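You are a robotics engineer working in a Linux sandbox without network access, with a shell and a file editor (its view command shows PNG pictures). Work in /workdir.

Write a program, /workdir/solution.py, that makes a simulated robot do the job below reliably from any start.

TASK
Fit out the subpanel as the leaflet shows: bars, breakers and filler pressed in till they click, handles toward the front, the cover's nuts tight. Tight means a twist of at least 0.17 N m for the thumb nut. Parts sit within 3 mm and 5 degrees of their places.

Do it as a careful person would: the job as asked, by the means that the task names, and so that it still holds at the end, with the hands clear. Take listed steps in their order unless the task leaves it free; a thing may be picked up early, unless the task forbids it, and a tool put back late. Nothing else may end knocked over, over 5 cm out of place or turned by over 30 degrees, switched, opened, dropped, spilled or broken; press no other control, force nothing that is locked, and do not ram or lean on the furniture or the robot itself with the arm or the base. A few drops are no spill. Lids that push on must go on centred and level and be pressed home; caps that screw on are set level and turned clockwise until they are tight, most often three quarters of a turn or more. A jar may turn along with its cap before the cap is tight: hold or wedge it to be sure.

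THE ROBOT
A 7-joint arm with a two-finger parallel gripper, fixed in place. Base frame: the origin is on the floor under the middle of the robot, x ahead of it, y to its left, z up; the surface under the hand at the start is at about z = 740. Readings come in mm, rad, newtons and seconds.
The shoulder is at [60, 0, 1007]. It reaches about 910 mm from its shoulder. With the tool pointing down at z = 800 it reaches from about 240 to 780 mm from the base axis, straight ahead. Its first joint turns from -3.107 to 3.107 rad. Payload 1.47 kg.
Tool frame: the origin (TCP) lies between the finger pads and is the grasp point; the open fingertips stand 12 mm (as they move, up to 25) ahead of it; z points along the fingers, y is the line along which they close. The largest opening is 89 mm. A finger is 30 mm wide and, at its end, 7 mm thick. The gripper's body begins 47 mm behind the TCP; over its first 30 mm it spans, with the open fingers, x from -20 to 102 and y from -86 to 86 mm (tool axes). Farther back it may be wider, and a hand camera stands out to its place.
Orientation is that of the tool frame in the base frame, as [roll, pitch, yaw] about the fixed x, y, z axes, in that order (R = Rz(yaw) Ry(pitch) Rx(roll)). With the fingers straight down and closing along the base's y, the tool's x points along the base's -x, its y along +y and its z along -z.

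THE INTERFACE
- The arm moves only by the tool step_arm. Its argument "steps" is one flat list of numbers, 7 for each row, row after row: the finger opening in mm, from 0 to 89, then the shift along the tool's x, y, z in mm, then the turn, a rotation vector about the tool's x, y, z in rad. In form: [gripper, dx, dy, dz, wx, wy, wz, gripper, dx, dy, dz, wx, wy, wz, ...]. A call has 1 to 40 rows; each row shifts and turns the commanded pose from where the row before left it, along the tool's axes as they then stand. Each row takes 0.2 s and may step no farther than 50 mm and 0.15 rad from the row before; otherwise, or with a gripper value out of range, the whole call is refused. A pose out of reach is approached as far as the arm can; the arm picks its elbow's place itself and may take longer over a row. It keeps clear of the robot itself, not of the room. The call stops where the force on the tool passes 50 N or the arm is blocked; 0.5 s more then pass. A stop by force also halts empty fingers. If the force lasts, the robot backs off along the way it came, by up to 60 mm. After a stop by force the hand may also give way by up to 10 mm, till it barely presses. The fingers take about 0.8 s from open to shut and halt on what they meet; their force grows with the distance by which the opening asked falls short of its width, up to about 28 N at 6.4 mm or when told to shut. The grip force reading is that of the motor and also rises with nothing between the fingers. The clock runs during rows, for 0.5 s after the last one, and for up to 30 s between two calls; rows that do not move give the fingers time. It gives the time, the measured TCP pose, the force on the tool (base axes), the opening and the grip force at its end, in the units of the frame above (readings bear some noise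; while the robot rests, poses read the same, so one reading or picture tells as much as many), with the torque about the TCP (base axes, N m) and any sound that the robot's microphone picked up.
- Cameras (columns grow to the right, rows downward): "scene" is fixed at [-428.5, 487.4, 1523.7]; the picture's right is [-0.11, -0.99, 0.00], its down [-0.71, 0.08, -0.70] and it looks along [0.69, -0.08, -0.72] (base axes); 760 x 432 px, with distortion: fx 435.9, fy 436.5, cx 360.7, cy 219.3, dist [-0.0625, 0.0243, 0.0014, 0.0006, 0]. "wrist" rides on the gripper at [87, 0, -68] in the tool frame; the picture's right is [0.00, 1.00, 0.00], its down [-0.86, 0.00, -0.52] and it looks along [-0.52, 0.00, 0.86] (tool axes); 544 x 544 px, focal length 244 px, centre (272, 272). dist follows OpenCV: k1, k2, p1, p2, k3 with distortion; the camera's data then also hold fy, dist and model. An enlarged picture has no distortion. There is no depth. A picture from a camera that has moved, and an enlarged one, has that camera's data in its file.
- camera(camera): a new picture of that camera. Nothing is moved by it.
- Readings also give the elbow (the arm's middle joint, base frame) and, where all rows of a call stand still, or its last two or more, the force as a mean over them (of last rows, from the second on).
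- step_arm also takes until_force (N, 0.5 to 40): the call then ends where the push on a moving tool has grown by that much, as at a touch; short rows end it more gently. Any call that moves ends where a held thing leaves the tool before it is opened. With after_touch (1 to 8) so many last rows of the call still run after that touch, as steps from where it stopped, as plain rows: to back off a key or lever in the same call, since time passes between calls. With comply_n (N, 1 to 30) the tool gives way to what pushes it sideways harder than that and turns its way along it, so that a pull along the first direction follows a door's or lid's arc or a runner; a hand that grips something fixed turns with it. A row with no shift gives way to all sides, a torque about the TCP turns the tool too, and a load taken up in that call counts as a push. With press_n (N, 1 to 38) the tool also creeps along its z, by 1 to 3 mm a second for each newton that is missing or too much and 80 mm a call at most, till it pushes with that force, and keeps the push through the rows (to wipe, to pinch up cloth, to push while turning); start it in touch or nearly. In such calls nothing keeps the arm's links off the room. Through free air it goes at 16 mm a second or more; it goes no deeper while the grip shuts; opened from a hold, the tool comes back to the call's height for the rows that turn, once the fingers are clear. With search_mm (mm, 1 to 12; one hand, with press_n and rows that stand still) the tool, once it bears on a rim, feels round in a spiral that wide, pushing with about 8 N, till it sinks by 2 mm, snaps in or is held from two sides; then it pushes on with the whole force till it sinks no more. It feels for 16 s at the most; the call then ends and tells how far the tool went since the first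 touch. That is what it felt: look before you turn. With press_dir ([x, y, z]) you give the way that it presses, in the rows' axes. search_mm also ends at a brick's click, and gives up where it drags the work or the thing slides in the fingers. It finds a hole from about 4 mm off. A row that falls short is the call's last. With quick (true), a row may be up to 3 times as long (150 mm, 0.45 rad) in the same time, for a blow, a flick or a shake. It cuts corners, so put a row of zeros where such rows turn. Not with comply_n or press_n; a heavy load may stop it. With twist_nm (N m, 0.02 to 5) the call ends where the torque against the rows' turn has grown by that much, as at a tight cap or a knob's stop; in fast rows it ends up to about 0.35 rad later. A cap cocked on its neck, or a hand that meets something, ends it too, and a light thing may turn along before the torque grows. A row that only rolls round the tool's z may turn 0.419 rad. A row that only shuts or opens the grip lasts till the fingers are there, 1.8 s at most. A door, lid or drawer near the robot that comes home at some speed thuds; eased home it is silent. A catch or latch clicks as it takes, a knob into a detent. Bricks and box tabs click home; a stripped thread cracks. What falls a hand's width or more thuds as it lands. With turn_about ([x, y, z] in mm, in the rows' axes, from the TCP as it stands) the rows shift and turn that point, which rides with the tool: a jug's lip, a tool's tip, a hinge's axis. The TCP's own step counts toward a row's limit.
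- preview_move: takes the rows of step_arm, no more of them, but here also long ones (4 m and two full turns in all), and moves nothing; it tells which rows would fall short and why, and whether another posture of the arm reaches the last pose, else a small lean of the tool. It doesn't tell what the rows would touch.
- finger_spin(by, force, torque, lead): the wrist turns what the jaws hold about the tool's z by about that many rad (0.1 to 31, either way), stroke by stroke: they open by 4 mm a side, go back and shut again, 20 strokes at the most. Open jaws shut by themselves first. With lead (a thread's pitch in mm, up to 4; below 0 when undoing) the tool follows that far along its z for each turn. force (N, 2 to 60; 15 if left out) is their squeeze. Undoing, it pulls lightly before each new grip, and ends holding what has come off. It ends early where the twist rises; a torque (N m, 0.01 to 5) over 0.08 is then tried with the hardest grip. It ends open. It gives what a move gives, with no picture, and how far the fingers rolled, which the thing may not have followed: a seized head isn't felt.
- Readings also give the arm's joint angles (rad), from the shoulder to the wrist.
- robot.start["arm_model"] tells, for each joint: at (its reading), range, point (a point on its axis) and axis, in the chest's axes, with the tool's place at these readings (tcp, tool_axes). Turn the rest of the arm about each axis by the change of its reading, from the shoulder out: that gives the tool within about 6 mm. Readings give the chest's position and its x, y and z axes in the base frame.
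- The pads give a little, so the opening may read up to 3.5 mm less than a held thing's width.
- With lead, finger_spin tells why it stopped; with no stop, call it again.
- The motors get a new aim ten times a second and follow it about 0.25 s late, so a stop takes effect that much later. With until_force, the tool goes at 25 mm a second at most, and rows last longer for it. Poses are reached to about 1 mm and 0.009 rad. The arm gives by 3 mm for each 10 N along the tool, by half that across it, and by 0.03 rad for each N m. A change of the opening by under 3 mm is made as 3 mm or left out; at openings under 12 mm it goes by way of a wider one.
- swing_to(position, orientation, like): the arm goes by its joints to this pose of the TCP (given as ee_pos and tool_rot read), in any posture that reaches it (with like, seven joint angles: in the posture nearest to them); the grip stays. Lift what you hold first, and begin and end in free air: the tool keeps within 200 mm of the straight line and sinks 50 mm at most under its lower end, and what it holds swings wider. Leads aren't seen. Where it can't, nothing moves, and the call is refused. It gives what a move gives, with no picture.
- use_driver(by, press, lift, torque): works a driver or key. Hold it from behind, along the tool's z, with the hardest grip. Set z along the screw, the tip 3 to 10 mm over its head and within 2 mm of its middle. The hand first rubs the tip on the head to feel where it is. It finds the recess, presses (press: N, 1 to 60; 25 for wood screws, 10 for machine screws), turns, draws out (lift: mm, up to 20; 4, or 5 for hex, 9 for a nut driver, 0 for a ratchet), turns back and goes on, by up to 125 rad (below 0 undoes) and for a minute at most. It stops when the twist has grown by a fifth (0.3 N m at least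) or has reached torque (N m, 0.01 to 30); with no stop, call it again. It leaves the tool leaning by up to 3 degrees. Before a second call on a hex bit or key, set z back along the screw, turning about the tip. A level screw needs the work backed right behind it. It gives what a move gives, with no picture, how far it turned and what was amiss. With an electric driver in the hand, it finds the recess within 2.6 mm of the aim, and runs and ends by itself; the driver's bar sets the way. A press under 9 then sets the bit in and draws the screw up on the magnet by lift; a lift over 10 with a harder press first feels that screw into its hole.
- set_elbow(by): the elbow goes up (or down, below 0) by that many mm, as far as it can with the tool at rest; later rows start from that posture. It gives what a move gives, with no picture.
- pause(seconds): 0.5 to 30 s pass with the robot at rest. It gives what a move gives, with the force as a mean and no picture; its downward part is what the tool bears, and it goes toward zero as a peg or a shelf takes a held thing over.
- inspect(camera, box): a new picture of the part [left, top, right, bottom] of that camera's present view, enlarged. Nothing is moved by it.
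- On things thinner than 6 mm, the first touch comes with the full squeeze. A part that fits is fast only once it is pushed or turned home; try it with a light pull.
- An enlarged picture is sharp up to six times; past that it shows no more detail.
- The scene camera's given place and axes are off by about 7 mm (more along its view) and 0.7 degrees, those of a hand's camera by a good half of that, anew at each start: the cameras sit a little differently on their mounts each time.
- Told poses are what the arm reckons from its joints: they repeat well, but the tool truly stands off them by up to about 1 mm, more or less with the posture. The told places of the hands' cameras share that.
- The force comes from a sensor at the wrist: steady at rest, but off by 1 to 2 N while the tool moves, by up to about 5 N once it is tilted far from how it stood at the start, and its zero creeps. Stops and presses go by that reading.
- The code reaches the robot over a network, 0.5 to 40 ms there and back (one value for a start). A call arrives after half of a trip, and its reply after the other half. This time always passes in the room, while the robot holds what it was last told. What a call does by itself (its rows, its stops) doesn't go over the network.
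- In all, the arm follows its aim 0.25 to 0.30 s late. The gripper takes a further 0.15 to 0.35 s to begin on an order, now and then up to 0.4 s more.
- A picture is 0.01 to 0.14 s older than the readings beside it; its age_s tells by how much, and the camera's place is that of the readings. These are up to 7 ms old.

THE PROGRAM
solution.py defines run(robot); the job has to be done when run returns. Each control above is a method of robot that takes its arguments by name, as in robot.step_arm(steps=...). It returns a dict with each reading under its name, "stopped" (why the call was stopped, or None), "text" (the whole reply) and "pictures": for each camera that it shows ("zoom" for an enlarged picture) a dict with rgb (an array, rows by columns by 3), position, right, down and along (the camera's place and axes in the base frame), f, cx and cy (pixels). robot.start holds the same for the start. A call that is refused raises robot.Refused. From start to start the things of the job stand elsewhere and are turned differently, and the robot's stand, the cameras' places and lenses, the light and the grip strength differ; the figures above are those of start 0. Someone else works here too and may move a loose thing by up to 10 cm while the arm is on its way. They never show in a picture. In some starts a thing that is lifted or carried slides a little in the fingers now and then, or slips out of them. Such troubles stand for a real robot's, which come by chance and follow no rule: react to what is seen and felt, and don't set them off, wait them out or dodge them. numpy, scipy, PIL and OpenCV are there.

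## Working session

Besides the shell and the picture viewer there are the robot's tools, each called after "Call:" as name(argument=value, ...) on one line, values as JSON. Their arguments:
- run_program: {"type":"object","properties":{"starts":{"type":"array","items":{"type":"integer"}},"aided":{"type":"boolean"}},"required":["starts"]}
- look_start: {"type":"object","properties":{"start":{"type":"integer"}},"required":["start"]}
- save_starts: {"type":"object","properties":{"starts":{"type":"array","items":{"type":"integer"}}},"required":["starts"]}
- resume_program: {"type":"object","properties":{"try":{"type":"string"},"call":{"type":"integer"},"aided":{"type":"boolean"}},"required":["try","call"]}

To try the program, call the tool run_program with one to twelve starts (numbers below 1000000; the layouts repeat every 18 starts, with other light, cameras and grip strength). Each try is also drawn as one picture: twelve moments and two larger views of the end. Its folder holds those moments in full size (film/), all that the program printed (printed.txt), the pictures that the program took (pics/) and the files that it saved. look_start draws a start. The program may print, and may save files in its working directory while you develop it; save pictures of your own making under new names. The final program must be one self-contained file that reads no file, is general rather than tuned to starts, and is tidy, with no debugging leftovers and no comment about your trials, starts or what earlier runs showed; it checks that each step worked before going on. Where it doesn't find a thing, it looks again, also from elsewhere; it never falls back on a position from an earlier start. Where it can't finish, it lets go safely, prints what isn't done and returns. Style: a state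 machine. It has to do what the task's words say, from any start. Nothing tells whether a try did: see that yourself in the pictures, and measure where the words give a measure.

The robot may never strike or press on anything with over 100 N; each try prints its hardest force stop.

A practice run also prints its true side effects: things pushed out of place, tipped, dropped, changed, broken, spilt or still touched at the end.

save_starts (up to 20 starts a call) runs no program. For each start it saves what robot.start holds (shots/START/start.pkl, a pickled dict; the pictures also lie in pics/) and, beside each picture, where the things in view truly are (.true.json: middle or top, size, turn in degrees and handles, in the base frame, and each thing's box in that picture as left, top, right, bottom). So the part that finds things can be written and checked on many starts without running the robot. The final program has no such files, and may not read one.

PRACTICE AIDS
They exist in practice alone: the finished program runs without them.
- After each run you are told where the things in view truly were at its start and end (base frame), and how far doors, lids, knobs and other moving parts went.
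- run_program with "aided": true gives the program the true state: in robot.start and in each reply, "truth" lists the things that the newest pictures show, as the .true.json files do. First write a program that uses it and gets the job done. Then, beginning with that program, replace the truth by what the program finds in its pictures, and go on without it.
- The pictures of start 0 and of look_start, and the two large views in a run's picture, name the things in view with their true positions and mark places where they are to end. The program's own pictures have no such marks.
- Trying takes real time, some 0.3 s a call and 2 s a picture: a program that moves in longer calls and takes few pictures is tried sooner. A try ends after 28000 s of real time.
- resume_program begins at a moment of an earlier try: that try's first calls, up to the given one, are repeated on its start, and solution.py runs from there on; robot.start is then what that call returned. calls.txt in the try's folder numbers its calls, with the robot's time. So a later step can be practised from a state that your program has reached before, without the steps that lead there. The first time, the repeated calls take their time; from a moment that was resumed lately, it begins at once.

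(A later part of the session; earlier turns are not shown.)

```bash
cd /workdir && ls && cat build.sh && wc -l src/*.py dev/*.py && cat src/h_job.py
```

```text
__pycache__
build.sh
dev
pics
runs
shots
solution.py
src
start0
#!/bin/bash
# build.sh [extra files]: concatenates the modules into solution.py
cd /workdir; cat src/[a-y]_*.py "$@" > solution.py; python -m py_compile solution.py && wc -l solution.py
   251 src/a_geom.py
   135 src/b_models.py
   311 src/c_vision.py
   194 src/d_arm.py
   263 src/e_scene.py
   143 src/f_seek.py
   424 src/g_plan.py
   480 src/h_job.py
    70 dev/ba.py
    60 dev/base.py
     7 dev/calls.py
    25 dev/collect.py
    42 dev/drops.py
    16 dev/e1.py
    24 dev/inject.py
    48 dev/kin.py
    60 dev/lib.py
    46 dev/log.py
    54 dev/meas.py
    13 dev/mont.py
     6 dev/sub.py
    54 dev/x.py
  2726 total


# ---------------------------------------------------------------- the job

SURVEY_POINTS = ((-330, 0), (-130, -160), (120, -160), (330, -160), (500, -110),
                 (480, 80), (330, 30), (190, 70), (-100, 90))
MOST_SETBACKS, MOST_MOVES = 12, 24


class Job:
    """The state machine. Each state does one step, checks it, and returns the next state."""

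    def __init__(self, robot):
        self.arm = Arm(robot)
        self.room = Room(self.arm.kinematics)
        self.random = np.random.default_rng(0)
        self.todo = list(TASKS)
        self.panel = self.planner = self.bench = self.thing = self.move = None
        self.held = None                            # the pose of the thing in the fingers, in the tool's frame
        self.box_stands, self.box_before = [], []   # where the box is watched from, and how it last looked
        self.trouble_spot = self.arm.tool[:3, 3]
        self.setbacks = self.moves = self.second_tries = 0

    def run(self):
        state = self.find_box
        while state:
            try:
                state = state()
            except Setback as setback:
                print(f'Setback in {state.__name__}: {setback}')
                self.setbacks += 1
                state = self.recover if self.setbacks <= MOST_SETBACKS else self.give_up

    @property
    def task(self):
        return self.todo[0]

    @property
    def how(self):
        return HANDLING[self.task.kind]

    # ---- moving and looking

    def burden(self):
        """The opening, the load and the solids that a swing has to allow for."""
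        if self.arm.width is None:
            return self.arm.opening, None, self.room.solids()
        return self.arm.opening, (self.move.thing.shape, self.held), self.room.solids(self.move.thing)

    def travel(self, T, joints=None):
        """Swings through free air to T."""
        arm, kinematics = self.arm, self.arm.kinematics
        joints = kinematics.solve(T) if joints is None else joints
        if joints is None:
            raise NoWay('a pose is out of reach')
        for via in self.room.route(arm.joints, joints, *self.burden()):
            arm.swing(kinematics.chain(via)[0], via)
        arm.swing(T, joints)

    def rise(self, height=LIFT):
        self.arm.settle(above(self.arm.tool, height), within=5)

    def view(self, target, distance, sight=-EZ, points=None):
        """A list with a picture of the target; an empty one if the camera can't get there."""
        for T, joints in itertools.islice(self.room.viewpoints(target, distance, sight), 0, 15, 3):
            try:
                self.travel(T, joints)
            except NoWay:
                continue
            return [self.arm.look(points)]
        return []

    def box_frame(self):
        return apply(self.panel, block(both(150), both(104), (15, RIM_Z)).corners)

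    def box_views(self):
        """Pictures of the box from four sides; from the same places each time."""
        self.arm.jaws(OPEN)
        views = []
        for T, joints in self.box_stands:
            self.travel(T, joints)
            views.append(self.arm.look(self.box_frame()))
        return views

    def examine(self, kinds, centre, solids):
        """Looks at a place on the bench from four sides, and seeks one of some kinds there."""
        size = max(SHAPES[kind].radius for kind in kinds)
        frame = centre + rectangle(both(size + 60), both(size + 60), 0)
        views = [view for i in range(4) for view in self.view(
            centre, 200 + size, unit(0.5 * self.panel[:3, :3] @ level(i * np.pi / 2) - EZ), frame)]
        clues = [Clue(view, [] if 'panel cover' in kinds else solids) for view in views]
        return seek(kinds, clues, centre, 20 + size / 2, self.room.floor, solids, self.random)

    def missing(self):
        """The kinds of which fewer are known than are still needed."""
        return list(Counter(task.kind for task in self.todo) - Counter(thing.kind for thing in self.room.loose))

    def in_box(self, thing):
        return (np.abs(apply(inverse(self.panel), thing.middle)[:2]) < BOX.high[:2]).all()

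    def off_seat(self, thing):
        """The thing's pose as seen from its seat, in the nearest of the turns that make no difference."""
        poses = [inverse(self.panel @ flat(*self.task.seat, yaw * DEG)) @ thing.pose for yaw in self.how.yaws]
        return max(poses, key=lambda T: T[0, 0])

    # ---- states: getting to know the bench

    def find_box(self):
        arm = self.arm
        arm.jaws(OPEN)
        foot = arm.kinematics.shoulder * (1, 1, 0) + EZ * BENCH_Z
        ahead = heading(arm.tool[:3, 3] - foot) / 2
        for swivel in (0, 0.7, -0.7, 1.4, -1.4):
            for view in self.view(foot + level(ahead + swivel + 0.1 * self.setbacks) * 480, 510):
                rough, score = spot_box(view)
                if score > 0.6:
                    self.panel = rough
                    return self.calibrate
        raise Setback('the box is not in sight')

    def calibrate(self):
        """Measures the box, and with it how the camera sits on the hand."""
        arm, room = self.arm, self.room
        room.fixed, room.boards = [(BOX, self.panel)], [(board_shape(1100), self.panel @ shift(-550, 135))]
        views = self.view(self.panel[:3, 3], 340, points=self.box_frame())
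        rough = fit_resting(BOX, self.panel, views, reach=14, lift=10)[0]
        for target, distance, side, lean in (
                ((0, 0, 30), 300, 0, 0), ((0, 0, 30), 320, -45, 0), ((0, 0, 0), 260, 0, -CAMERA_PITCH),
                ((170, -30, 0), 350, 90, -CAMERA_PITCH), ((-170, -30, 0), 350, 90, -CAMERA_PITCH),
                ((0, 0, 0), 260, 180, -CAMERA_PITCH), ((0, 0, 30), 300, 180, 0), ((0, 0, 30), 320, -135, 0)):
            T = aiming(apply(rough, target), distance, rough[:3, :3] @ level(side * DEG), lean)
            joints = room.posture(T, OPEN, room.solids())
            if joints is not None:
                self.travel(T, joints)
                views.append(arm.look(self.box_frame()))
        panel, mount, misfit = calibrate(rough, views)
        print('calibrated', xyt(panel), mount[:3, 3], misfit, len(views))  #dbg
        if misfit > 1.5:
            raise Setback('the views of the box do not agree')
        self.panel, arm.mount = panel, mount
        room.fixed, room.floor = [(BOX, panel)], panel[2, 3]
        self.box_stands = [stand for i in range(4) for stand in itertools.islice(room.viewpoints(
            apply(panel, EZ * 40), 300, unit(0.45 * panel[:3, :3] @ level(i * np.pi / 2) - EZ)), 1)]
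        self.box_before = self.box_views()
        self.planner = Planner(room, panel, self.random)
        _dump('ref', (panel, mount))  #dbg
        return self.survey

    def survey(self):
        """Finds the parts that are still to be fitted. A repeated survey looks from other places."""
        room = self.room
        self.arm.jaws(OPEN)
        aside = level(2.4 * self.setbacks) * 35 * bool(self.setbacks)
        views = [view for x, y in SURVEY_POINTS
                 for view in self.view(apply(self.panel, aside + (x, y, 0)), 400 - 30 * (self.setbacks % 3))]
        self.bench = BenchMap(self.panel, views)
        room.boards = self.bench.boards()
        room.loose = find_things(self.bench, [task.kind for task in self.todo], room.fixed + room.boards)
        room.stand = room.stand or [(STAND, moved(thing.pose, -EZ * COVER_STAND))
                                    for thing in room.loose if thing.kind == 'panel cover']
        print('survey', len(views), len(room.boards), len(room.loose), 'of', len(self.todo), self.missing())  #dbg
        return self.search

    def search(self):
        """Seeks a missing part by what has changed in the box, then wherever the bench shows something odd."""
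        room, kinds = self.room, self.missing()
        self.planner.clearings = self.bench.clearings(room.solids())
        if not kinds:
            return self.choose
        loose = [thing.solid for thing in room.loose]
        clues = [Clue(view, loose, before) for view, before in zip(self.box_views(), self.box_before)]
        score, thing = seek(kinds, clues, self.panel[:3, 3], 180, room.floor, room.fixed + loose, self.random)
        places = sorted(self.bench.oddities(room.solids()), key=lambda p: np.linalg.norm(p - self.trouble_spot))
        if score < SURE: print('  oddities', [apply(inverse(self.panel), p)[:2].round() for p in places])  #dbg
        for place in [*places[:2], self.trouble_spot, *places[2:4]]:
            if score < SURE:
                found = self.examine(kinds, np.r_[place[:2], room.floor + 20], room.solids())
                score, thing = max((score, thing), found, key=lambda option: option[0])
        if score < LIKELY:
            return self.choose
        room.loose.append(thing)
        return self.search

    def choose(self):
        """Picks the thing to go on with; one that has fallen into the box comes first."""
        if not self.todo:
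            return self.finish
        things = [thing for thing in self.room.loose if thing.kind == self.task.kind or self.in_box(thing)]
        if not things:
            raise Setback(f'no {self.task.kind} is in sight')
        self.thing = min(things, key=lambda thing: (
            not self.in_box(thing), not thing.upright, np.linalg.norm(thing.middle - self.arm.kinematics.shoulder)))
        return self.study

    def study(self):
        """Makes sure of what the chosen thing is, how it lies and what stands round it."""
        thing, room = self.thing, self.room
        self.arm.jaws(OPEN)
        if self.in_box(thing):
            return self.plan
        others = room.solids(thing)
        across = level(heading(thing.pose[:3, 1 if abs(thing.pose[2, 2]) > 0.7 else 2]))
        distance = 200 + thing.shape.radius
        views = [view for s in both(1) for view in self.view(thing.middle, distance, unit(0.6 * s * across - EZ))]
        found, fit = identify(thing, family(thing.kind), views, others)
        print('study', found.kind, found.pose[2, :3], found.middle - thing.middle, round(fit.support, 2), [round(float(likeness(Thing(k, t.pose), views, others)), 2) for k in family(thing.kind) for t in twins(found)])  #dbg
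        score, closer = self.examine([thing.kind], thing.middle, others) if fit.support < 0.42 else (0, None)
        if score > SURE:
            found = closer
        elif not confirmed(found, fit, views, others):
            raise Setback(f'the {thing.kind} is not where it was')
        thing.kind, thing.pose = found.kind, found.pose
        for other in room.loose:
            if other is not thing and np.linalg.norm(other.middle - thing.middle) < 180:
                if has_gone(other, views, room.solids(other)):
                    raise Setback(f'the {other.kind} is not where it was')
        return self.plan if thing.kind == self.task.kind else self.choose

    def plan(self):
        thing, task = self.thing, self.task
        self.moves += 1
        if self.moves > MOST_MOVES:
            raise Setback(f'the {thing.kind} has been moved too often')
        off = self.off_seat(thing)
        seated = (thing.kind == task.kind and np.hypot(*off[:2, 3]) < 2.5 and off[2, 3] < self.how.bears + 3.5
                  and off[2, 2] > np.cos(2.5 / thing.shape.radius) and off[0, 0] > 0.95)
        self.move = None
        if seated and self.second_tries < 2:
            self.second_tries += 1
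            if self.how.top:
                self.move = Move(thing, np.eye(4), 0, 0, thing.pose @ inverse(off))
                return self.push
            self.move = self.planner.fitting(thing, task, self.room.solids(thing))
        if self.move:
            self.move.in_place = True
        else:
            self.move = self.planner.plan(thing, task)
        if not self.move:
            raise Setback(f'there is no way to take the {thing.kind}')
        m = self.move; print('plan', m.thing.kind, 'final' if m.rest is None else (apply(inverse(self.panel), m.rest[:3, 3]).round(), m.rest[2, :3]), 'from', apply(inverse(self.panel), m.thing.middle), 'lean', [round(np.degrees(np.arcsin(-(T @ m.hold)[2, 0]))) for T in (m.thing.pose, m.goal)], round(m.width), round(m.opening), m.in_place)  #dbg
        return self.approach

    # ---- states: moving a thing

    def approach(self):
        """Goes above the thing and takes a last look at it."""
        arm, move, thing = self.arm, self.move, self.move.thing
        others = self.room.solids(thing)
        self.travel(above(move.hand, LIFT), self.room.posture(move.hand, move.opening, [], LIFT))
        views = [arm.look(surroundings(thing))]
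        T, fit = fit_resting(*thing.solid, views, near(thing.middle, others, 130), 3.0)
        print('  hover', apply(T, thing.shape.middle) - thing.middle, round(fit.support, 2), round(fit.seen), arm.joints)  #dbg
        if any(move.skew):
            return self.take
        if confirmed(Thing(thing.kind, T), fit, views, others):
            thing.pose = moved(thing.pose, apply(T - thing.pose, thing.shape.middle)) if 'nut' in thing.kind else T
        elif thing.rests_at(self.room.floor):
            raise Setback(f'the {thing.kind} is not where it was')
        return self.take

    def take(self):
        arm, move, thing = self.arm, self.move, self.move.thing
        hand = move.hand
        self.planner.failures.append(hand)
        arm.jaws(move.opening)
        arm.settle(above(hand, LIFT), within=1)
        if arm.sink(above(hand, 12), 8, 6):
            raise Setback(f'the hand met something on its way to the {thing.kind}')
        arm.settle(above(hand, 12), within=0.5)
        arm.sink(hand, 3, 6)
        if arm.off(hand) > 3:
            raise Setback(f'the hand met something at the {thing.kind}')
        arm.grasp(move.width)
        self.planner.failures.pop()
        error = inverse(arm.tool) @ hand
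        print('  take', error[:3, 3], rotation_vector(error) * 1e3, arm.opening, arm.force, arm.joints)  #dbg
        self.held = slipped((error[0, 3], error[2, 3], rotation_vector(error)[1])) @ inverse(move.hold)
        self.as_taken = arm.look(surroundings(thing))  #dbg
        _dump('held', (thing.kind, self.held))  #dbg
        arm.clicks = 0
        return self.fasten if move.in_place else self.carry

    def carry(self):
        """Carries the thing above its goal, no higher than need be."""
        arm, move, kinematics = self.arm, self.move, self.arm.kinematics
        ends = arm.tool, move.goal @ inverse(self.held)
        postures = arm.joints, kinematics.solve(move.goal @ move.hold)
        for height in (30, 50, 70, 86, 100, 115):
            start, end = (moved(T, EZ * max(30, self.room.floor + height - lowest(move.thing.shape, T @ self.held)))
                          for T in ends)
            stops = [kinematics.solve(T, near) for T, near in zip((start, end), postures)]
            if all(stop is not None for stop in stops) and self.room.clear(stops, 12, *self.burden()):
                break
        print('  carry', height)  #dbg
        if arm.sink(moved(arm.tool, EZ * 12), 6, 15):
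            self.planner.failures.append(ends[0])
            arm.jaws(move.opening)
            raise Setback(f'the {move.thing.kind} did not come up')
        arm.settle(start, within=5)
        self.travel(end, stops[1])
        view = arm.look(surroundings(Thing(move.thing.kind, arm.tool @ self.held)))  #dbg
        (slip, fit), (slip0, fit0) = [fit_held(move.thing.shape, self.held, v) for v in (view, self.as_taken)]  #dbg
        print('  held', slip0 * (1, 1, 1e3), (slip - slip0) * (1, 1, 1e3), round(fit0.support, 2), round(fit.support, 2), round(fit.seen), arm.opening, arm.joints)  #dbg
        return self.lower if move.rest is None else self.set_down

    def set_down(self):
        arm, move = self.arm, self.move
        hand = move.goal @ inverse(self.held)
        if not arm.sink(moved(hand, EZ * 12), 8, 5):
            arm.sink(moved(hand, -EZ * 8), 1.5, 2.5)
        print('  set down', arm.tool[2, 3] - hand[2, 3], arm.force, arm.joints)  #dbg
        bore = abs(arm.tool[2, 3] - hand[2, 3]) < 12
        arm.jaws(move.opening)
        arm.stay(3)
        move.thing.pose = move.rest
        arm.line(above(arm.tool, 10), 4)
        self.rise(LIFT - 10)
        if not bore:
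            raise Setback(f'the {move.thing.kind} met something as it was set down')
        return self.survey if self.in_box(move.thing) else self.study

    # ---- states: fitting a part

    def height(self):
        """How far the held part is above its seat."""
        return (self.arm.tool @ self.held - self.move.goal)[2, 3]

    def lower(self):
        """Lowers the part in line with its seat till it bears."""
        arm, task = self.arm, self.task
        hand, foot = self.move.goal @ inverse(self.held), self.held[:3, 3]
        arm.settle(moved(hand, EZ * self.height()), foot, 2)
        for height in (64, 18) if 'breaker' in task.kind else (18,):
            if height > self.height():
                continue
            if arm.sink(moved(hand, EZ * height), 8, 5):
                break
            arm.settle(moved(hand, EZ * height), foot)
            print('  line', (inverse(self.move.goal) @ arm.tool @ self.held)[:3, 3], rotation_vector(inverse(self.move.goal) @ arm.tool @ self.held) * 1e3)  #dbg
        else:
            arm.sink(moved(hand, -EZ * 4), 2)
        print('  bears', (inverse(self.move.goal) @ arm.tool @ self.held)[:3, 3], arm.force, arm.clicks)  #dbg
        bears = NOSE_Z - self.how.tips[2] if task.hemmed_in else self.how.bears
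        if self.height() > bears + 2.5:
            arm.press(10, 2, search_mm=4)
            print('  search', (inverse(self.move.goal) @ arm.tool @ self.held)[:3, 3], arm.force, arm.clicks, arm.stopped)  #dbg
        if self.height() > bears + 2.5 and not arm.clicks:
            raise Setback(f'the {task.name} does not go in')
        return self.push if task.hemmed_in else self.fasten

    def fasten(self):
        return {'panel cover': self.rest_cover, 'thumb nut': self.screw}.get(self.task.kind, self.click)

    def press_home(self):
        """Presses ever harder till there is a click, and eases off. Tells whether it clicked."""
        arm = self.arm
        for force in (22, 29, 37):
            arm.press(force)
            print('  press', force, arm.clicks, apply(inverse(self.move.goal), arm.tool[:3, 3]), arm.force, arm.opening)  #dbg
            if arm.clicks:
                break
        arm.press(1.5, 5)
        print('  eased', apply(inverse(self.move.goal), arm.tool[:3, 3]), arm.force)  #dbg
        return arm.clicks > 0

    def click(self):
        if self.press_home():
            return self.let_go
        if self.how.top is None:
            raise Setback(f'the {self.task.name} did not click')
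        return self.push

    def push(self):
        """Lets go of a part that sits in its place and presses on its top with shut fingers."""
        arm, goal = self.arm, self.move.goal
        if arm.width:
            self.release()
        arm.jaws(0)
        arm.clicks = 0
        side = self.panel[:3, 0 if self.task.kind == 'terminal bar' else 1]
        hand = pinch(apply(goal, self.how.top), side, 0)
        self.travel(above(hand, LIFT))
        if not arm.sink(above(hand, 16), 8, 5):
            arm.settle(above(hand, 16), within=0.5)
            arm.sink(above(hand, -4), 2)
        print('  push bears', arm.tool[2, 3] - hand[2, 3])  #dbg
        clicked = arm.tool[2, 3] - hand[2, 3] < 12 and self.press_home()
        self.rise()
        if not clicked:
            raise Setback(f'the {self.task.name} did not click')
        return self.check

    def rest_cover(self):
        self.arm.press(3)
        print('  cover', self.height(), self.arm.force)  #dbg
        if self.height() > 3:
            raise Setback('the cover does not lie on the box')
        return self.let_go

    def screw(self):
        """Runs the nut down its stud till the twist shows that it is tight."""
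        arm = self.arm
        arm.width = None
        for _ in range(5):
            arm.call('finger_spin', by=20, force=20, torque=0.3, lead=1.0)
            print('  spin', self.height(), arm.force, arm.opening, arm.stopped, arm.joints)  #dbg
            if arm.stopped:
                break
        tight = 'torque' in str(arm.stopped)
        self.release()
        if not tight:
            raise Setback(f'the {self.task.name} did not come tight')
        return self.check

    def release(self):
        self.arm.jaws(self.how.release)
        self.arm.line(above(self.arm.tool, 15), 5)
        self.rise(LIFT - 15)

    def let_go(self):
        self.release()
        return self.check

    def check(self):
        """Looks whether the part sits in its place, and ticks it off."""
        room, thing = self.room, self.thing
        thing.pose = self.move.goal
        views = self.box_views()
        T, fit = fit_resting(*thing.solid, views, room.solids(thing), 4.0, 3.0)
        miss = apply(T, thing.shape.middle) - thing.middle
        print('  check', miss, round(fit.support, 2), round(fit.seen))  #dbg
        if fit.support < 0.25 or np.hypot(*miss[:2]) > 3 or miss[2] > 3.5:
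            raise Setback(f'the {self.task.name} does not sit in its place')
        room.loose.remove(thing)
        room.fixed.append(thing.solid)
        self.box_before = views
        print(f'Done: {self.todo.pop(0).name}')
        self.setbacks = self.moves = self.second_tries = 0
        return self.choose

    # ---- states: when things go wrong, and the end

    def back_off(self):
        """Takes the hand up out of the work. It lets go of a thing that is stuck, or that it holds badly."""
        arm = self.arm
        self.trouble_spot = arm.tool[:3, 3]
        arm.stay(2)
        if arm.width and arm.sink(moved(arm.tool, EZ * 20), 5, 15):
            arm.width = None
        if not arm.width and arm.grip == 0 and arm.opening > 2:
            arm.jaws(arm.opening + 8)
        height = self.room.floor + 200 - arm.tool[2, 3]
        if not arm.width and height > 0:
            arm.sink(above(arm.tool, height), 8, 12)

    def recover(self):
        """Puts a held thing back where it was taken; with empty fingers, looks over the bench anew."""
        self.back_off()
        if self.arm.width:
            T = self.move.hand @ inverse(self.move.hold)
            self.move = replace(self.move, goal=T, rest=T)
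            return self.carry
        return self.survey if self.planner else self.find_box

    def give_up(self):
        try:
            self.recover()
            if self.arm.width:
                self.carry()
                self.set_down()
        except Setback as setback:
            print(f'Setback in letting go: {setback}')
        print('Not done: ' + ', '.join(task.name for task in self.todo))

    def finish(self):
        print('The subpanel is fitted out.')


def run(robot):
    Job(robot).run()
```

```bash
cd /workdir && cat src/g_plan.py
```

```text
# ---------------------------------------------------------------- room to move

LIFT = 100.0
LEANS = (-72 * DEG, 32 * DEG)


def above(hand, height):
    """The hand drawn back as steeply as its fingers can slide off what is between them."""
    return moved(hand, way_up(hand[:3, 1]) * height)


class Room:
    """What stands where, and where that leaves room for the arm."""

    def __init__(self, kinematics):
        self.kinematics = kinematics
        self.floor = BENCH_Z
        self.fixed, self.boards, self.stand, self.loose = [], [], [], []

    def solids(self, without=None):
        return self.fixed + self.boards + self.stand + [thing.solid for thing in self.loose if thing is not without]

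    def hand_spare(self, T, opening, solids, rise=0.0):
        """The room that the hand has beyond its margins, at T and on its way up; below 0 if too little."""
        fingers, up = finger_shape(round(opening)), way_up(T[:3, 1])
        spare = min(lowest(fingers, T) - self.floor, lowest(PALM, T) - self.floor - 5)
        spare = 25.0 if spare >= 0 else spare - 2
        for (shape, margin), solid in itertools.product(((PALM, 6.0), (fingers, 2.0)), solids):
            if spare > -8:
                spare = min(spare, gap((shape, T), solid, up, rise) - margin)
        return spare

    def arm_spare(self, centres, radii, solids):
        distances = [shape.distance(apply(inverse(T), centres)) for shape, T in solids
                     if (np.linalg.norm(centres - apply(T, shape.middle), axis=1) - radii).min() < shape.radius + 35]
        return (np.min([centres[:, 2] - self.floor] + distances, axis=0) - radii).min() - 8

    def posture(self, T, opening, solids, rise=0.0, spare=0.0):
        """The joints at rise above T, if the arm can go straight down from there with room to spare."""
        if self.hand_spare(T, opening, solids, rise) < spare:
            return None
        joints = self.kinematics.solve(T)
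        if joints is None or self.arm_spare(*self.kinematics.balls(joints)[1:], solids) < spare:
            return None
        return self.kinematics.solve(above(T, rise), joints)

    def spare(self, joints, opening, load, solids):
        """The room that the arm has in a posture. load is the held thing as a solid in the tool's frame, or None."""
        T, centres, radii = self.kinematics.balls(joints)
        found = [self.hand_spare(T, opening, solids), self.arm_spare(centres, radii, solids)]
        if load:
            found += [gap((load[0], T @ load[1]), solid) - 3 for solid in solids]
            found += [lowest(load[0], T @ load[1]) - self.floor - 10]
        return min(found)

    def clear(self, stops, needed, *state):
        """Whether the arm has the needed room all along a swing through some postures."""
        return all(self.spare(joints, *state) >= needed
                   for a, b in zip(stops, stops[1:]) for joints in self.kinematics.between(a, b, 40))

    def route(self, start, goal, *state):
        """The postures by way of which the arm swings clear from start to goal."""
        def raised(joints, by):
            return np.r_[joints[0], max(joints[1] - by, Kinematics.LOW[1]), joints[2:]]

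        needed = min(10, self.spare(start, *state) - 1, self.spare(goal, *state) - 1)
        options = [[]]
        for by in (0.12, 0.3, 0.55):
            options += [[raised((start + goal) / 2, by)], [raised(start, by), raised(goal, by)]]
        for vias in options:
            if self.clear([start, *vias, goal], needed, *state):
                return vias
        raise NoWay('there is no clear way for the arm')

    def viewpoints(self, target, distance, sight=-EZ):
        """Poses and joints from which the camera sees the target along about that line of sight."""
        outward = heading(target - self.kinematics.shoulder)
        options = []
        for swivel, lean, extra in itertools.product(steps(150, 30) * DEG, (0, -15, -31, -48, -62), (0, 70)):
            T = aiming(target, distance + extra, level(outward + swivel), lean * DEG)
            miss = np.linalg.norm((T @ CAMERA)[:3, 2] - sight)
            options.append((miss + 0.1 * abs(swivel) + 0.002 * abs(lean) + 0.002 * extra, T))
        for _, T in sorted(options, key=lambda option: option[0]):
            joints = self.posture(T, OPEN, self.solids(), spare=20)
            if joints is not None and joints[1] > -0.7 and joints[5] > 0.2:
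                yield T, joints


# ---------------------------------------------------------------- how the parts are handled

@dataclass
class Handling:
    """How a kind of part is held while it is fitted, in its own frame."""
    tips: tuple             # the point midway between the fingertips
    sides: tuple            # headings that the hand's camera may have, in degrees
    width: float            # of the part between the fingers
    opening: float          # of the fingers on their way to the part
    release: float          # of the fingers as they leave it in its seat
    yaws: tuple = (0,)      # turns that make no difference to the seated part, in degrees
    bears: float = 1.5      # how high over its seat it first bears when it is in line
    top: tuple = None       # where shut fingers can press on it, clear of handles and buttons
    leans: tuple = (0,)     # that the hand may have, in degrees
    pieces: tuple = (0,)    # the pieces by which it may be moved about


def breaker_handling(top=None):
    return Handling((0, 0, SHOULDER_Z + 2), (0, 180), NOSE_LENGTH, 60, 52, top=top, pieces=(0, 1))


HANDLING = {
    'terminal bar': Handling((0, 0, 7.5), (0, 180), 10, 28, 18, (0, 180), top=(0, 0, 18)),
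    'double breaker': breaker_handling((0, 10, NOSE_Z)),
    'single breaker': breaker_handling((0, 10, NOSE_Z)),
    'arc fault breaker': breaker_handling(),
    'ground fault breaker': breaker_handling(),
    'panel cover': Handling((0, HANDLE_Y, 5), (0, 180), 8, 30, 26, leans=(0, -12, 12, -24, 24)),
    'thumb nut': Handling((0, 0, 7.5), range(0, 360, 30), 24, 40, 36, range(0, 360, 30), bears=7.0),
    'filler plate': Handling((0, 0, 13), (90, -90), 6, 20, 13, (0, 180), 2.0, top=(0, 0, 19.6), pieces=(0, 1, 2)),
}


@dataclass
class Task:
    """A part and its seat in the panel frame. The fingers are wider than a breaker, so they
    hold it aside, away from a neighbour; one that is hemmed in on both sides is let go early."""
    name: str
    kind: str
    seat: tuple
    aside: float = 0.0
    hemmed_in: bool = False


def breaker_task(kind, *slots, **options):
    name = f"{kind} in slot {'-'.join(map(str, slots))}"
    return Task(name, kind, (slot_x(np.mean(slots)), SLOT_Y, SEAT_Z), **options)


TASKS = [
    Task('left terminal bar', 'terminal bar', (-HOLDER_X, HOLDER_Y, SEAT_Z)),
    Task('right terminal bar', 'terminal bar', (HOLDER_X, HOLDER_Y, SEAT_Z)),
    breaker_task('double breaker', 1, 2),
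    breaker_task('arc fault breaker', 3, aside=4.5),
    breaker_task('arc fault breaker', 7),
    breaker_task('single breaker', 4, aside=4.5),
    breaker_task('ground fault breaker', 5, aside=4.5),
    breaker_task('single breaker', 6, hemmed_in=True),
    Task('cover', 'panel cover', (0, 0, RIM_Z)),
    Task('left thumb nut', 'thumb nut', (-STUD_X, STUD_Y, RIM_Z + 2)),
    Task('right thumb nut', 'thumb nut', (STUD_X, STUD_Y, RIM_Z + 2)),
    Task('filler in slot 8', 'filler plate', (slot_x(8), SLOT_Y, RIM_Z - 3)),
]


# ---------------------------------------------------------------- planning a move

@dataclass
class Move:
    """One trip of a thing in the fingers."""
    thing: Thing
    hold: np.ndarray            # the hand's pose in the thing's frame
    width: float
    opening: float
    goal: np.ndarray = None     # the thing's pose when the fingers open
    rest: np.ndarray = None     # its pose after that, if it is set down on the bench
    in_place: bool = False      # whether it already sits in its seat
    skew: tuple = (0,) * 6      # how far off the hold the hand goes in; shutting the fingers brings the thing in line

    @property
    def hand(self):
        return self.thing.pose @ self.hold @ twist(self.skew)


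def pinch(tips, side, width, lean=0.0):
    """The hand's pose with its fingertips at a point."""
    T = leaning(side, lean)
    return moved(T, tips - T[:3, 2] * tip_reach(width))


def pad_cover(hold, width, face):
    """How well the finger pads cover a convex face, from 0 to 1; 0 if the patch is too small to hold by."""
    face = cv2.convexHull(np.float32(apply(inverse(hold), face)[:, [0, 2]]))
    tip = tip_reach(width)
    area = cv2.intersectConvexConvex(face, np.float32(rectangle(both(15), (tip - 30, tip), 0)[:, :2]))[0]
    return area / np.prod(np.minimum(cv2.minAreaRect(face)[1], 28)) if area > 40 else 0.0


def stable_ups(kind, line):
    """The directions in a thing, square to a line, that may point up when it is set down."""
    ups = [EZ]
    if 'breaker' in kind:
        ups += [EX, -EX, EY, -EY]
    if kind == 'terminal bar':
        ups += [EY, -EY]
    if kind == 'thumb nut':
        ups += [np.cross(line, EZ), np.cross(EZ, line), -EZ]
    return [up for up in ups if up.any() and abs(up @ line) < 0.1]


@dataclass
class Pinch:
    """A way in which the fingers can close on a thing, and the rest in which they may set it down."""
    thing: Thing
    face: np.ndarray
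    width: float
    middle: np.ndarray
    levelled: np.ndarray        # turns the thing so that the fingers close along y and can come straight down
    swing: float                # the turn about y from there to the rest

    @cached_property
    def rest(self):
        return rested(self.thing.kind, turn(EY * self.swing) @ self.levelled)

    def turned(self, short):
        """The swing, less a share of the angle from which the thing still topples into its rest."""
        shape = self.thing.shape
        topple = np.arctan2(np.ptp(apply(self.rest, shape.corners)[:, 0]) / 2, apply(self.rest, shape.middle)[2])
        return self.swing - np.sign(self.swing) * short * topple

    def move(self, lean, along, depth, short=0.0):
        tips = apply(self.levelled, self.middle) + EX * along + leaning(EX, lean)[:3, 2] * depth
        goal = rested(self.thing.kind, turn(EY * self.turned(short)) @ self.levelled) if short else self.rest
        return Move(self.thing, inverse(self.levelled) @ pinch(tips, EX, self.width, lean), self.width, OPEN,
                    goal, self.rest)


def pinches(thing, tipping):
    """The pinches that set a thing down about as it lies, or else tipped toward upright."""
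    lines = [s * axis for axis in np.eye(3) for s in both(1)]
    if thing.kind == 'thumb nut':
        lines = [level(angle) for angle in np.arange(16) * np.pi / 8] + [EZ, -EZ]
    for line, i in itertools.product(lines, HANDLING[thing.kind].pieces):
        corners = thing.shape.pieces[i].corners
        depths = corners @ line
        if abs(thing.pose[2, :3] @ line) > 0.75 or np.ptp(depths) > OPEN - 8:
            continue
        face = corners[depths > depths.max() - 1.6]
        middle = (face.min(0) + face.max(0)) / 2
        middle += line * (depths.max() - np.ptp(depths) / 2 - middle @ line)
        up = thing.pose[:3, :3].T @ way_up(thing.pose[:3, :3] @ line)
        side, ups = np.cross(line, up), stable_ups(thing.kind, line)
        if tipping:
            ups = [u for u in ups if turns(u[2]) < turns(thing.pose[2, 2])]
        else:
            ups = [u for u in ups if u @ up > 0.45][:1] or [up]
        for u in ups:
            yield Pinch(thing, face, np.ptp(depths), middle, pose(rotation=[side, line, up]),
                        -np.arctan2(u @ side, u @ up))


TIGHT = []  #dbg
class Planner:
    """Chooses the next move for a thing: into its seat, upright, or to where there is room for that."""

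    def __init__(self, room, panel, random):
        self.room, self.panel, self.random, self.clearings = room, panel, random, None
        self.failures = []          # poses of the hand at which taking a thing went wrong

    def plan(self, thing, task):
        solids = self.room.solids(thing)
        astray = not thing.rests_at(self.room.floor) and thing.kind != 'panel cover'
        move = not astray and self.fitting(thing, task, solids)
        if move or thing.kind == 'panel cover':
            return move

        def fits(later):
            return not later.upright or later.kind != task.kind or self.fitting(later, task, solids, 5)

        def flippable(later):
            return any(self.room.posture(later.pose @ flip.hold, flip.opening, solids, LIFT, 5) is not None
                       for flip in flips)

        move = self.moving(thing, fits, True)
        if not move and (astray or thing.upright):
            move = self.moving(thing, fits)
        elif not move:
            flips = (flip for flip in self.grips(thing, True, []) if self.setting_down([flip], fits))
            flips = list(itertools.islice(flips, 8))
            move = self.moving(thing, flippable)
        if not move and astray:
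            move = self.setting_down(self.tight_grips(thing), fits)
        if lowest(*thing.solid) > self.room.floor + 10:
            return move
        for other in sorted(self.room.loose, key=lambda other: gap(other.solid, thing.solid)):
            if not move and other is not thing and other.kind != 'panel cover' and gap(other.solid, thing.solid) < 80:
                move = self.moving(other, lambda later: gap(later.solid, thing.solid) > 150)
        return move or self.setting_down(self.tight_grips(thing), lambda later: True)

    def failed(self, hand):
        """How often a grip like this one has gone wrong."""
        return sum(np.abs((hand - other)[:3] * (25, 25, 25, 1)).max() < 6 for other in self.failures)

    def fitting(self, thing, task, solids, spare=0):
        """The move that takes an upright thing to its seat, or None."""
        if not thing.upright:
            return None
        how = HANDLING[thing.kind]
        options = []
        for side, lean in itertools.product(np.multiply(how.sides, DEG), np.multiply(how.leans, DEG)):
            hold = pinch(how.tips + EX * task.aside + EZ * 15 * np.sin(abs(lean)), level(side), how.width, lean)
            hand = thing.pose @ hold
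            options.append((min(12, self.room.hand_spare(hand, how.opening, solids, LIFT)) - 100 * abs(lean)
                            + hand[:3, 0] @ self.room.kinematics.outward(thing.middle), hold))
        for _, hold in sorted(options, key=lambda option: -option[0]):
            hand = thing.pose @ hold
            if self.failed(hand) > 1 or self.room.posture(hand, how.opening, solids, LIFT, spare) is None:
                continue
            goals = [self.panel @ flat(*task.seat, yaw * DEG) for yaw in how.yaws]
            for goal in sorted(goals, key=lambda T: -(T @ hold)[:3, 0] @ self.room.kinematics.outward(T[:3, 3])):
                if self.room.posture(goal @ hold, how.release, self.room.boards, LIFT) is not None:
                    return Move(thing, hold, how.width, how.opening, goal)
        return None

    def grips(self, thing, tipping, solids):
        """Moves that set a thing down about as it lies, or else tipped toward upright; the best first,
        with their goal and rest given over the origin. A tipped thing may be let go short of its rest."""
        found = []
        for grip in pinches(thing, tipping):
            offset = np.ptp(apply(grip.levelled, grip.face)[:, 0]) / 2
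            alongs = [0] + [s * (offset + beyond) for beyond in (-18, 2, 10) for s in both(1) if offset > 20]
            variants = [(0, 0), (0.3, 0), (0.55, 0)] if tipping else [(0, along) for along in alongs]
            for lean, (short, along) in itertools.product(np.arange(-70, 31, 5 if tipping else 10) * DEG, variants):
                if LEANS[0] < lean + grip.turned(short) < LEANS[1]:
                    cover, move = max((self.cleared(grip.move(lean, along, depth, short), grip.face, solids)
                                       for depth in (12, 0, -10)), key=lambda option: option[0])
                    if cover > 0.24:
                        cost = (0.5 * short + 0.3 * abs(lean) + 0.2 * abs(lean + grip.turned(short))
                                + 0.015 * abs(along) + 0.3 * abs(move.hand[2, 1]) + 0.5 * self.failed(move.hand))
                        found.append((cover + 0.01 * (move.opening - move.width) - cost, move))
        return [move for _, move in sorted(found, key=lambda option: -option[0])]

    def tight_grips(self, thing):
        """Like grips, for a thing in a tight place: random grips are jiggled till they fit as well as can be."""
        solids = near(thing.middle, self.room.solids(thing), 220)

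        def rated(grip, x):
            lean, along, depth, slack, aside, roll, yaw = x
            move = grip.move(lean, along, depth)
            move.opening = round(min(OPEN, grip.width + np.clip(slack, 4, 16)))
            aside = np.clip(aside, *both((move.opening - grip.width - 3) / 2))
            move.skew = (0, aside, 0, np.clip(roll, -0.15, 0.15), 0, np.clip(yaw, -0.15, 0.15))
            cover, fingers = pad_cover(move.hold, grip.width, grip.face), finger_shape(round(grip.width) + 4)
            if cover < 0.2 or not LEANS[0] < lean + grip.swing < LEANS[1]:
                return -99, -99, move, grip, x
            itself = (thing.shape, np.eye(4))
            spare = min(self.room.hand_spare(move.hand, move.opening, solids, LIFT),
                        4 * (gap((fingers, move.hold), itself, grip.levelled[2, :3], LIFT) - 1.5),
                        gap((PALM, move.hold), itself) - 5, lowest(fingers, move.goal @ move.hold) - 1,
                        gap((finger_shape(move.opening), move.hand), thing.solid, way_up(move.hand[:3, 1]), LIFT) - 2.3)
            merit = min(spare, 1) + 5 * min(cover, 0.6) - abs(lean) - 4 * np.hypot(*move.skew[3::2])
            return merit - 2 * self.failed(move.hand), spare, move, grip, x

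        spread = np.array([0.4, 16, 8, 4, 1.5, 0.05, 0.05])
        options = [rated(grip, self.random.normal((0, 0, 0, 9, 0, 0, 0), spread))
                   for grip in pinches(thing, False) for _ in range(200)]
        for keep, step in ((24, 0.35), (10, 0.2), (5, 0.08)):
            options = sorted(options, key=lambda option: -option[0])[:keep]
            for i, _ in itertools.product(range(len(options)), range(1200 // keep)):
                change = self.random.normal(0, spread * step) * (self.random.random(7) < 0.5)
                options[i] = max(options[i], rated(options[i][3], options[i][4] + change), key=lambda o: o[0])
        TIGHT[:] = sorted(options, key=lambda option: -option[0])  #dbg
        return [move for _, spare, move, *_ in sorted(options, key=lambda option: -option[0])
                if spare > -1.8 and self.room.posture(move.hand, move.opening, solids, LIFT, -1.8) is not None]

    def cleared(self, move, face, solids):
        """How well the pads cover a face, and the move, once the hand is drawn back clear of the bench at both
        ends of the move, of the thing's ledges and of other solids."""
        thing, hold, shut = move.thing, move.hold, finger_shape(round(move.width))
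        solids = near(thing.middle, solids, 260)
        for T, floor in ((thing.pose, self.room.floor + 1.5), (move.goal, 0.5)) * 2:
            lack = max(floor - lowest(shut, T @ hold), floor + 5 - lowest(PALM, T @ hold))
            hold = moved(hold, T[2, :3] * max(lack, 0))
        up = thing.pose[:3, :3].T @ way_up((thing.pose @ hold)[:3, 1])
        while (cover := pad_cover(hold, move.width, face)) > 0.24:
            if gap((finger_shape(round(move.width) + 4), hold), (thing.shape, np.eye(4)), up, LIFT) > 1.2:
                for opening in np.minimum(OPEN, move.width + np.array([14, 8])):
                    if (self.room.hand_spare(thing.pose @ hold, opening, solids, LIFT) >= 0
                            and gap((PALM, hold), (thing.shape, np.eye(4))) > 4):
                        return cover, replace(move, hold=hold, opening=opening)
            hold = moved(hold, up * 2)
        return 0.0, move

    def moving(self, thing, good, tipping=False):
        """A move that sets a thing down in a good place; or None."""
        solids = self.room.solids(thing)
        moves = (move for move in self.grips(thing, tipping, solids)
                 if self.room.posture(move.hand, move.opening, solids, LIFT) is not None)
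        return self.setting_down(list(itertools.islice(moves, 12)), good)

    def setting_down(self, moves, good):
        """The first of some moves of one thing for which there is a good place on the bench, or None."""
        if not moves:
            return None
        thing = moves[0].thing
        solids = self.room.solids(thing)
        for spare, move, spot in itertools.product((12, 0), moves, self.spots(thing, solids)):
            outward = self.room.kinematics.outward(spot)
            facing = heading(outward) - heading((move.goal @ move.hold)[:3, 1]) + np.pi / 2
            for swivel in sorted(steps(150, 30) * DEG, key=abs):
                place = flat(*spot[:2], self.room.floor, facing + swivel)
                if self.room.posture(place @ move.goal @ move.hold, move.opening, solids, LIFT, spare) is None:
                    continue
                if good(Thing(thing.kind, place @ move.rest)):
                    return replace(move, goal=place @ move.goal, rest=place @ move.rest)
        return None

    def spots(self, thing, solids):
        """Free points of the bench within easy reach, the best first. The way there should not cross the work."""
        points, widths = self.clearings
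        distances = np.min([shape.distance(apply(inverse(T), points + EZ * 6)) for shape, T in solids], axis=0)
        free = np.minimum(distances, widths) - thing.shape.radius
        reach = np.linalg.norm((points - self.room.kinematics.shoulder)[:, :2], axis=1)
        ways = np.linspace(points, (*thing.middle[:2], self.room.floor), 12) + EZ * 6
        crossing = sum(np.mean([shape.distance(apply(inverse(T), way)) < 0 for way in ways], axis=0)
                       for shape, T in self.room.fixed[:1] + self.room.stand)
        cost = (np.abs(reach - 480) / 100 + np.linalg.norm(points - thing.middle, axis=1) / 300
                - np.minimum(free, 60) / 25 + 4 * crossing)
        usable = np.flatnonzero((free > 8) & (reach > 280) & (reach < 660))
        chosen = []
        for point in points[usable[np.argsort(cost[usable])]]:
            if all(np.linalg.norm(point - other) > 55 for other in chosen):
                chosen.append(point)
        return chosen[:14]
```

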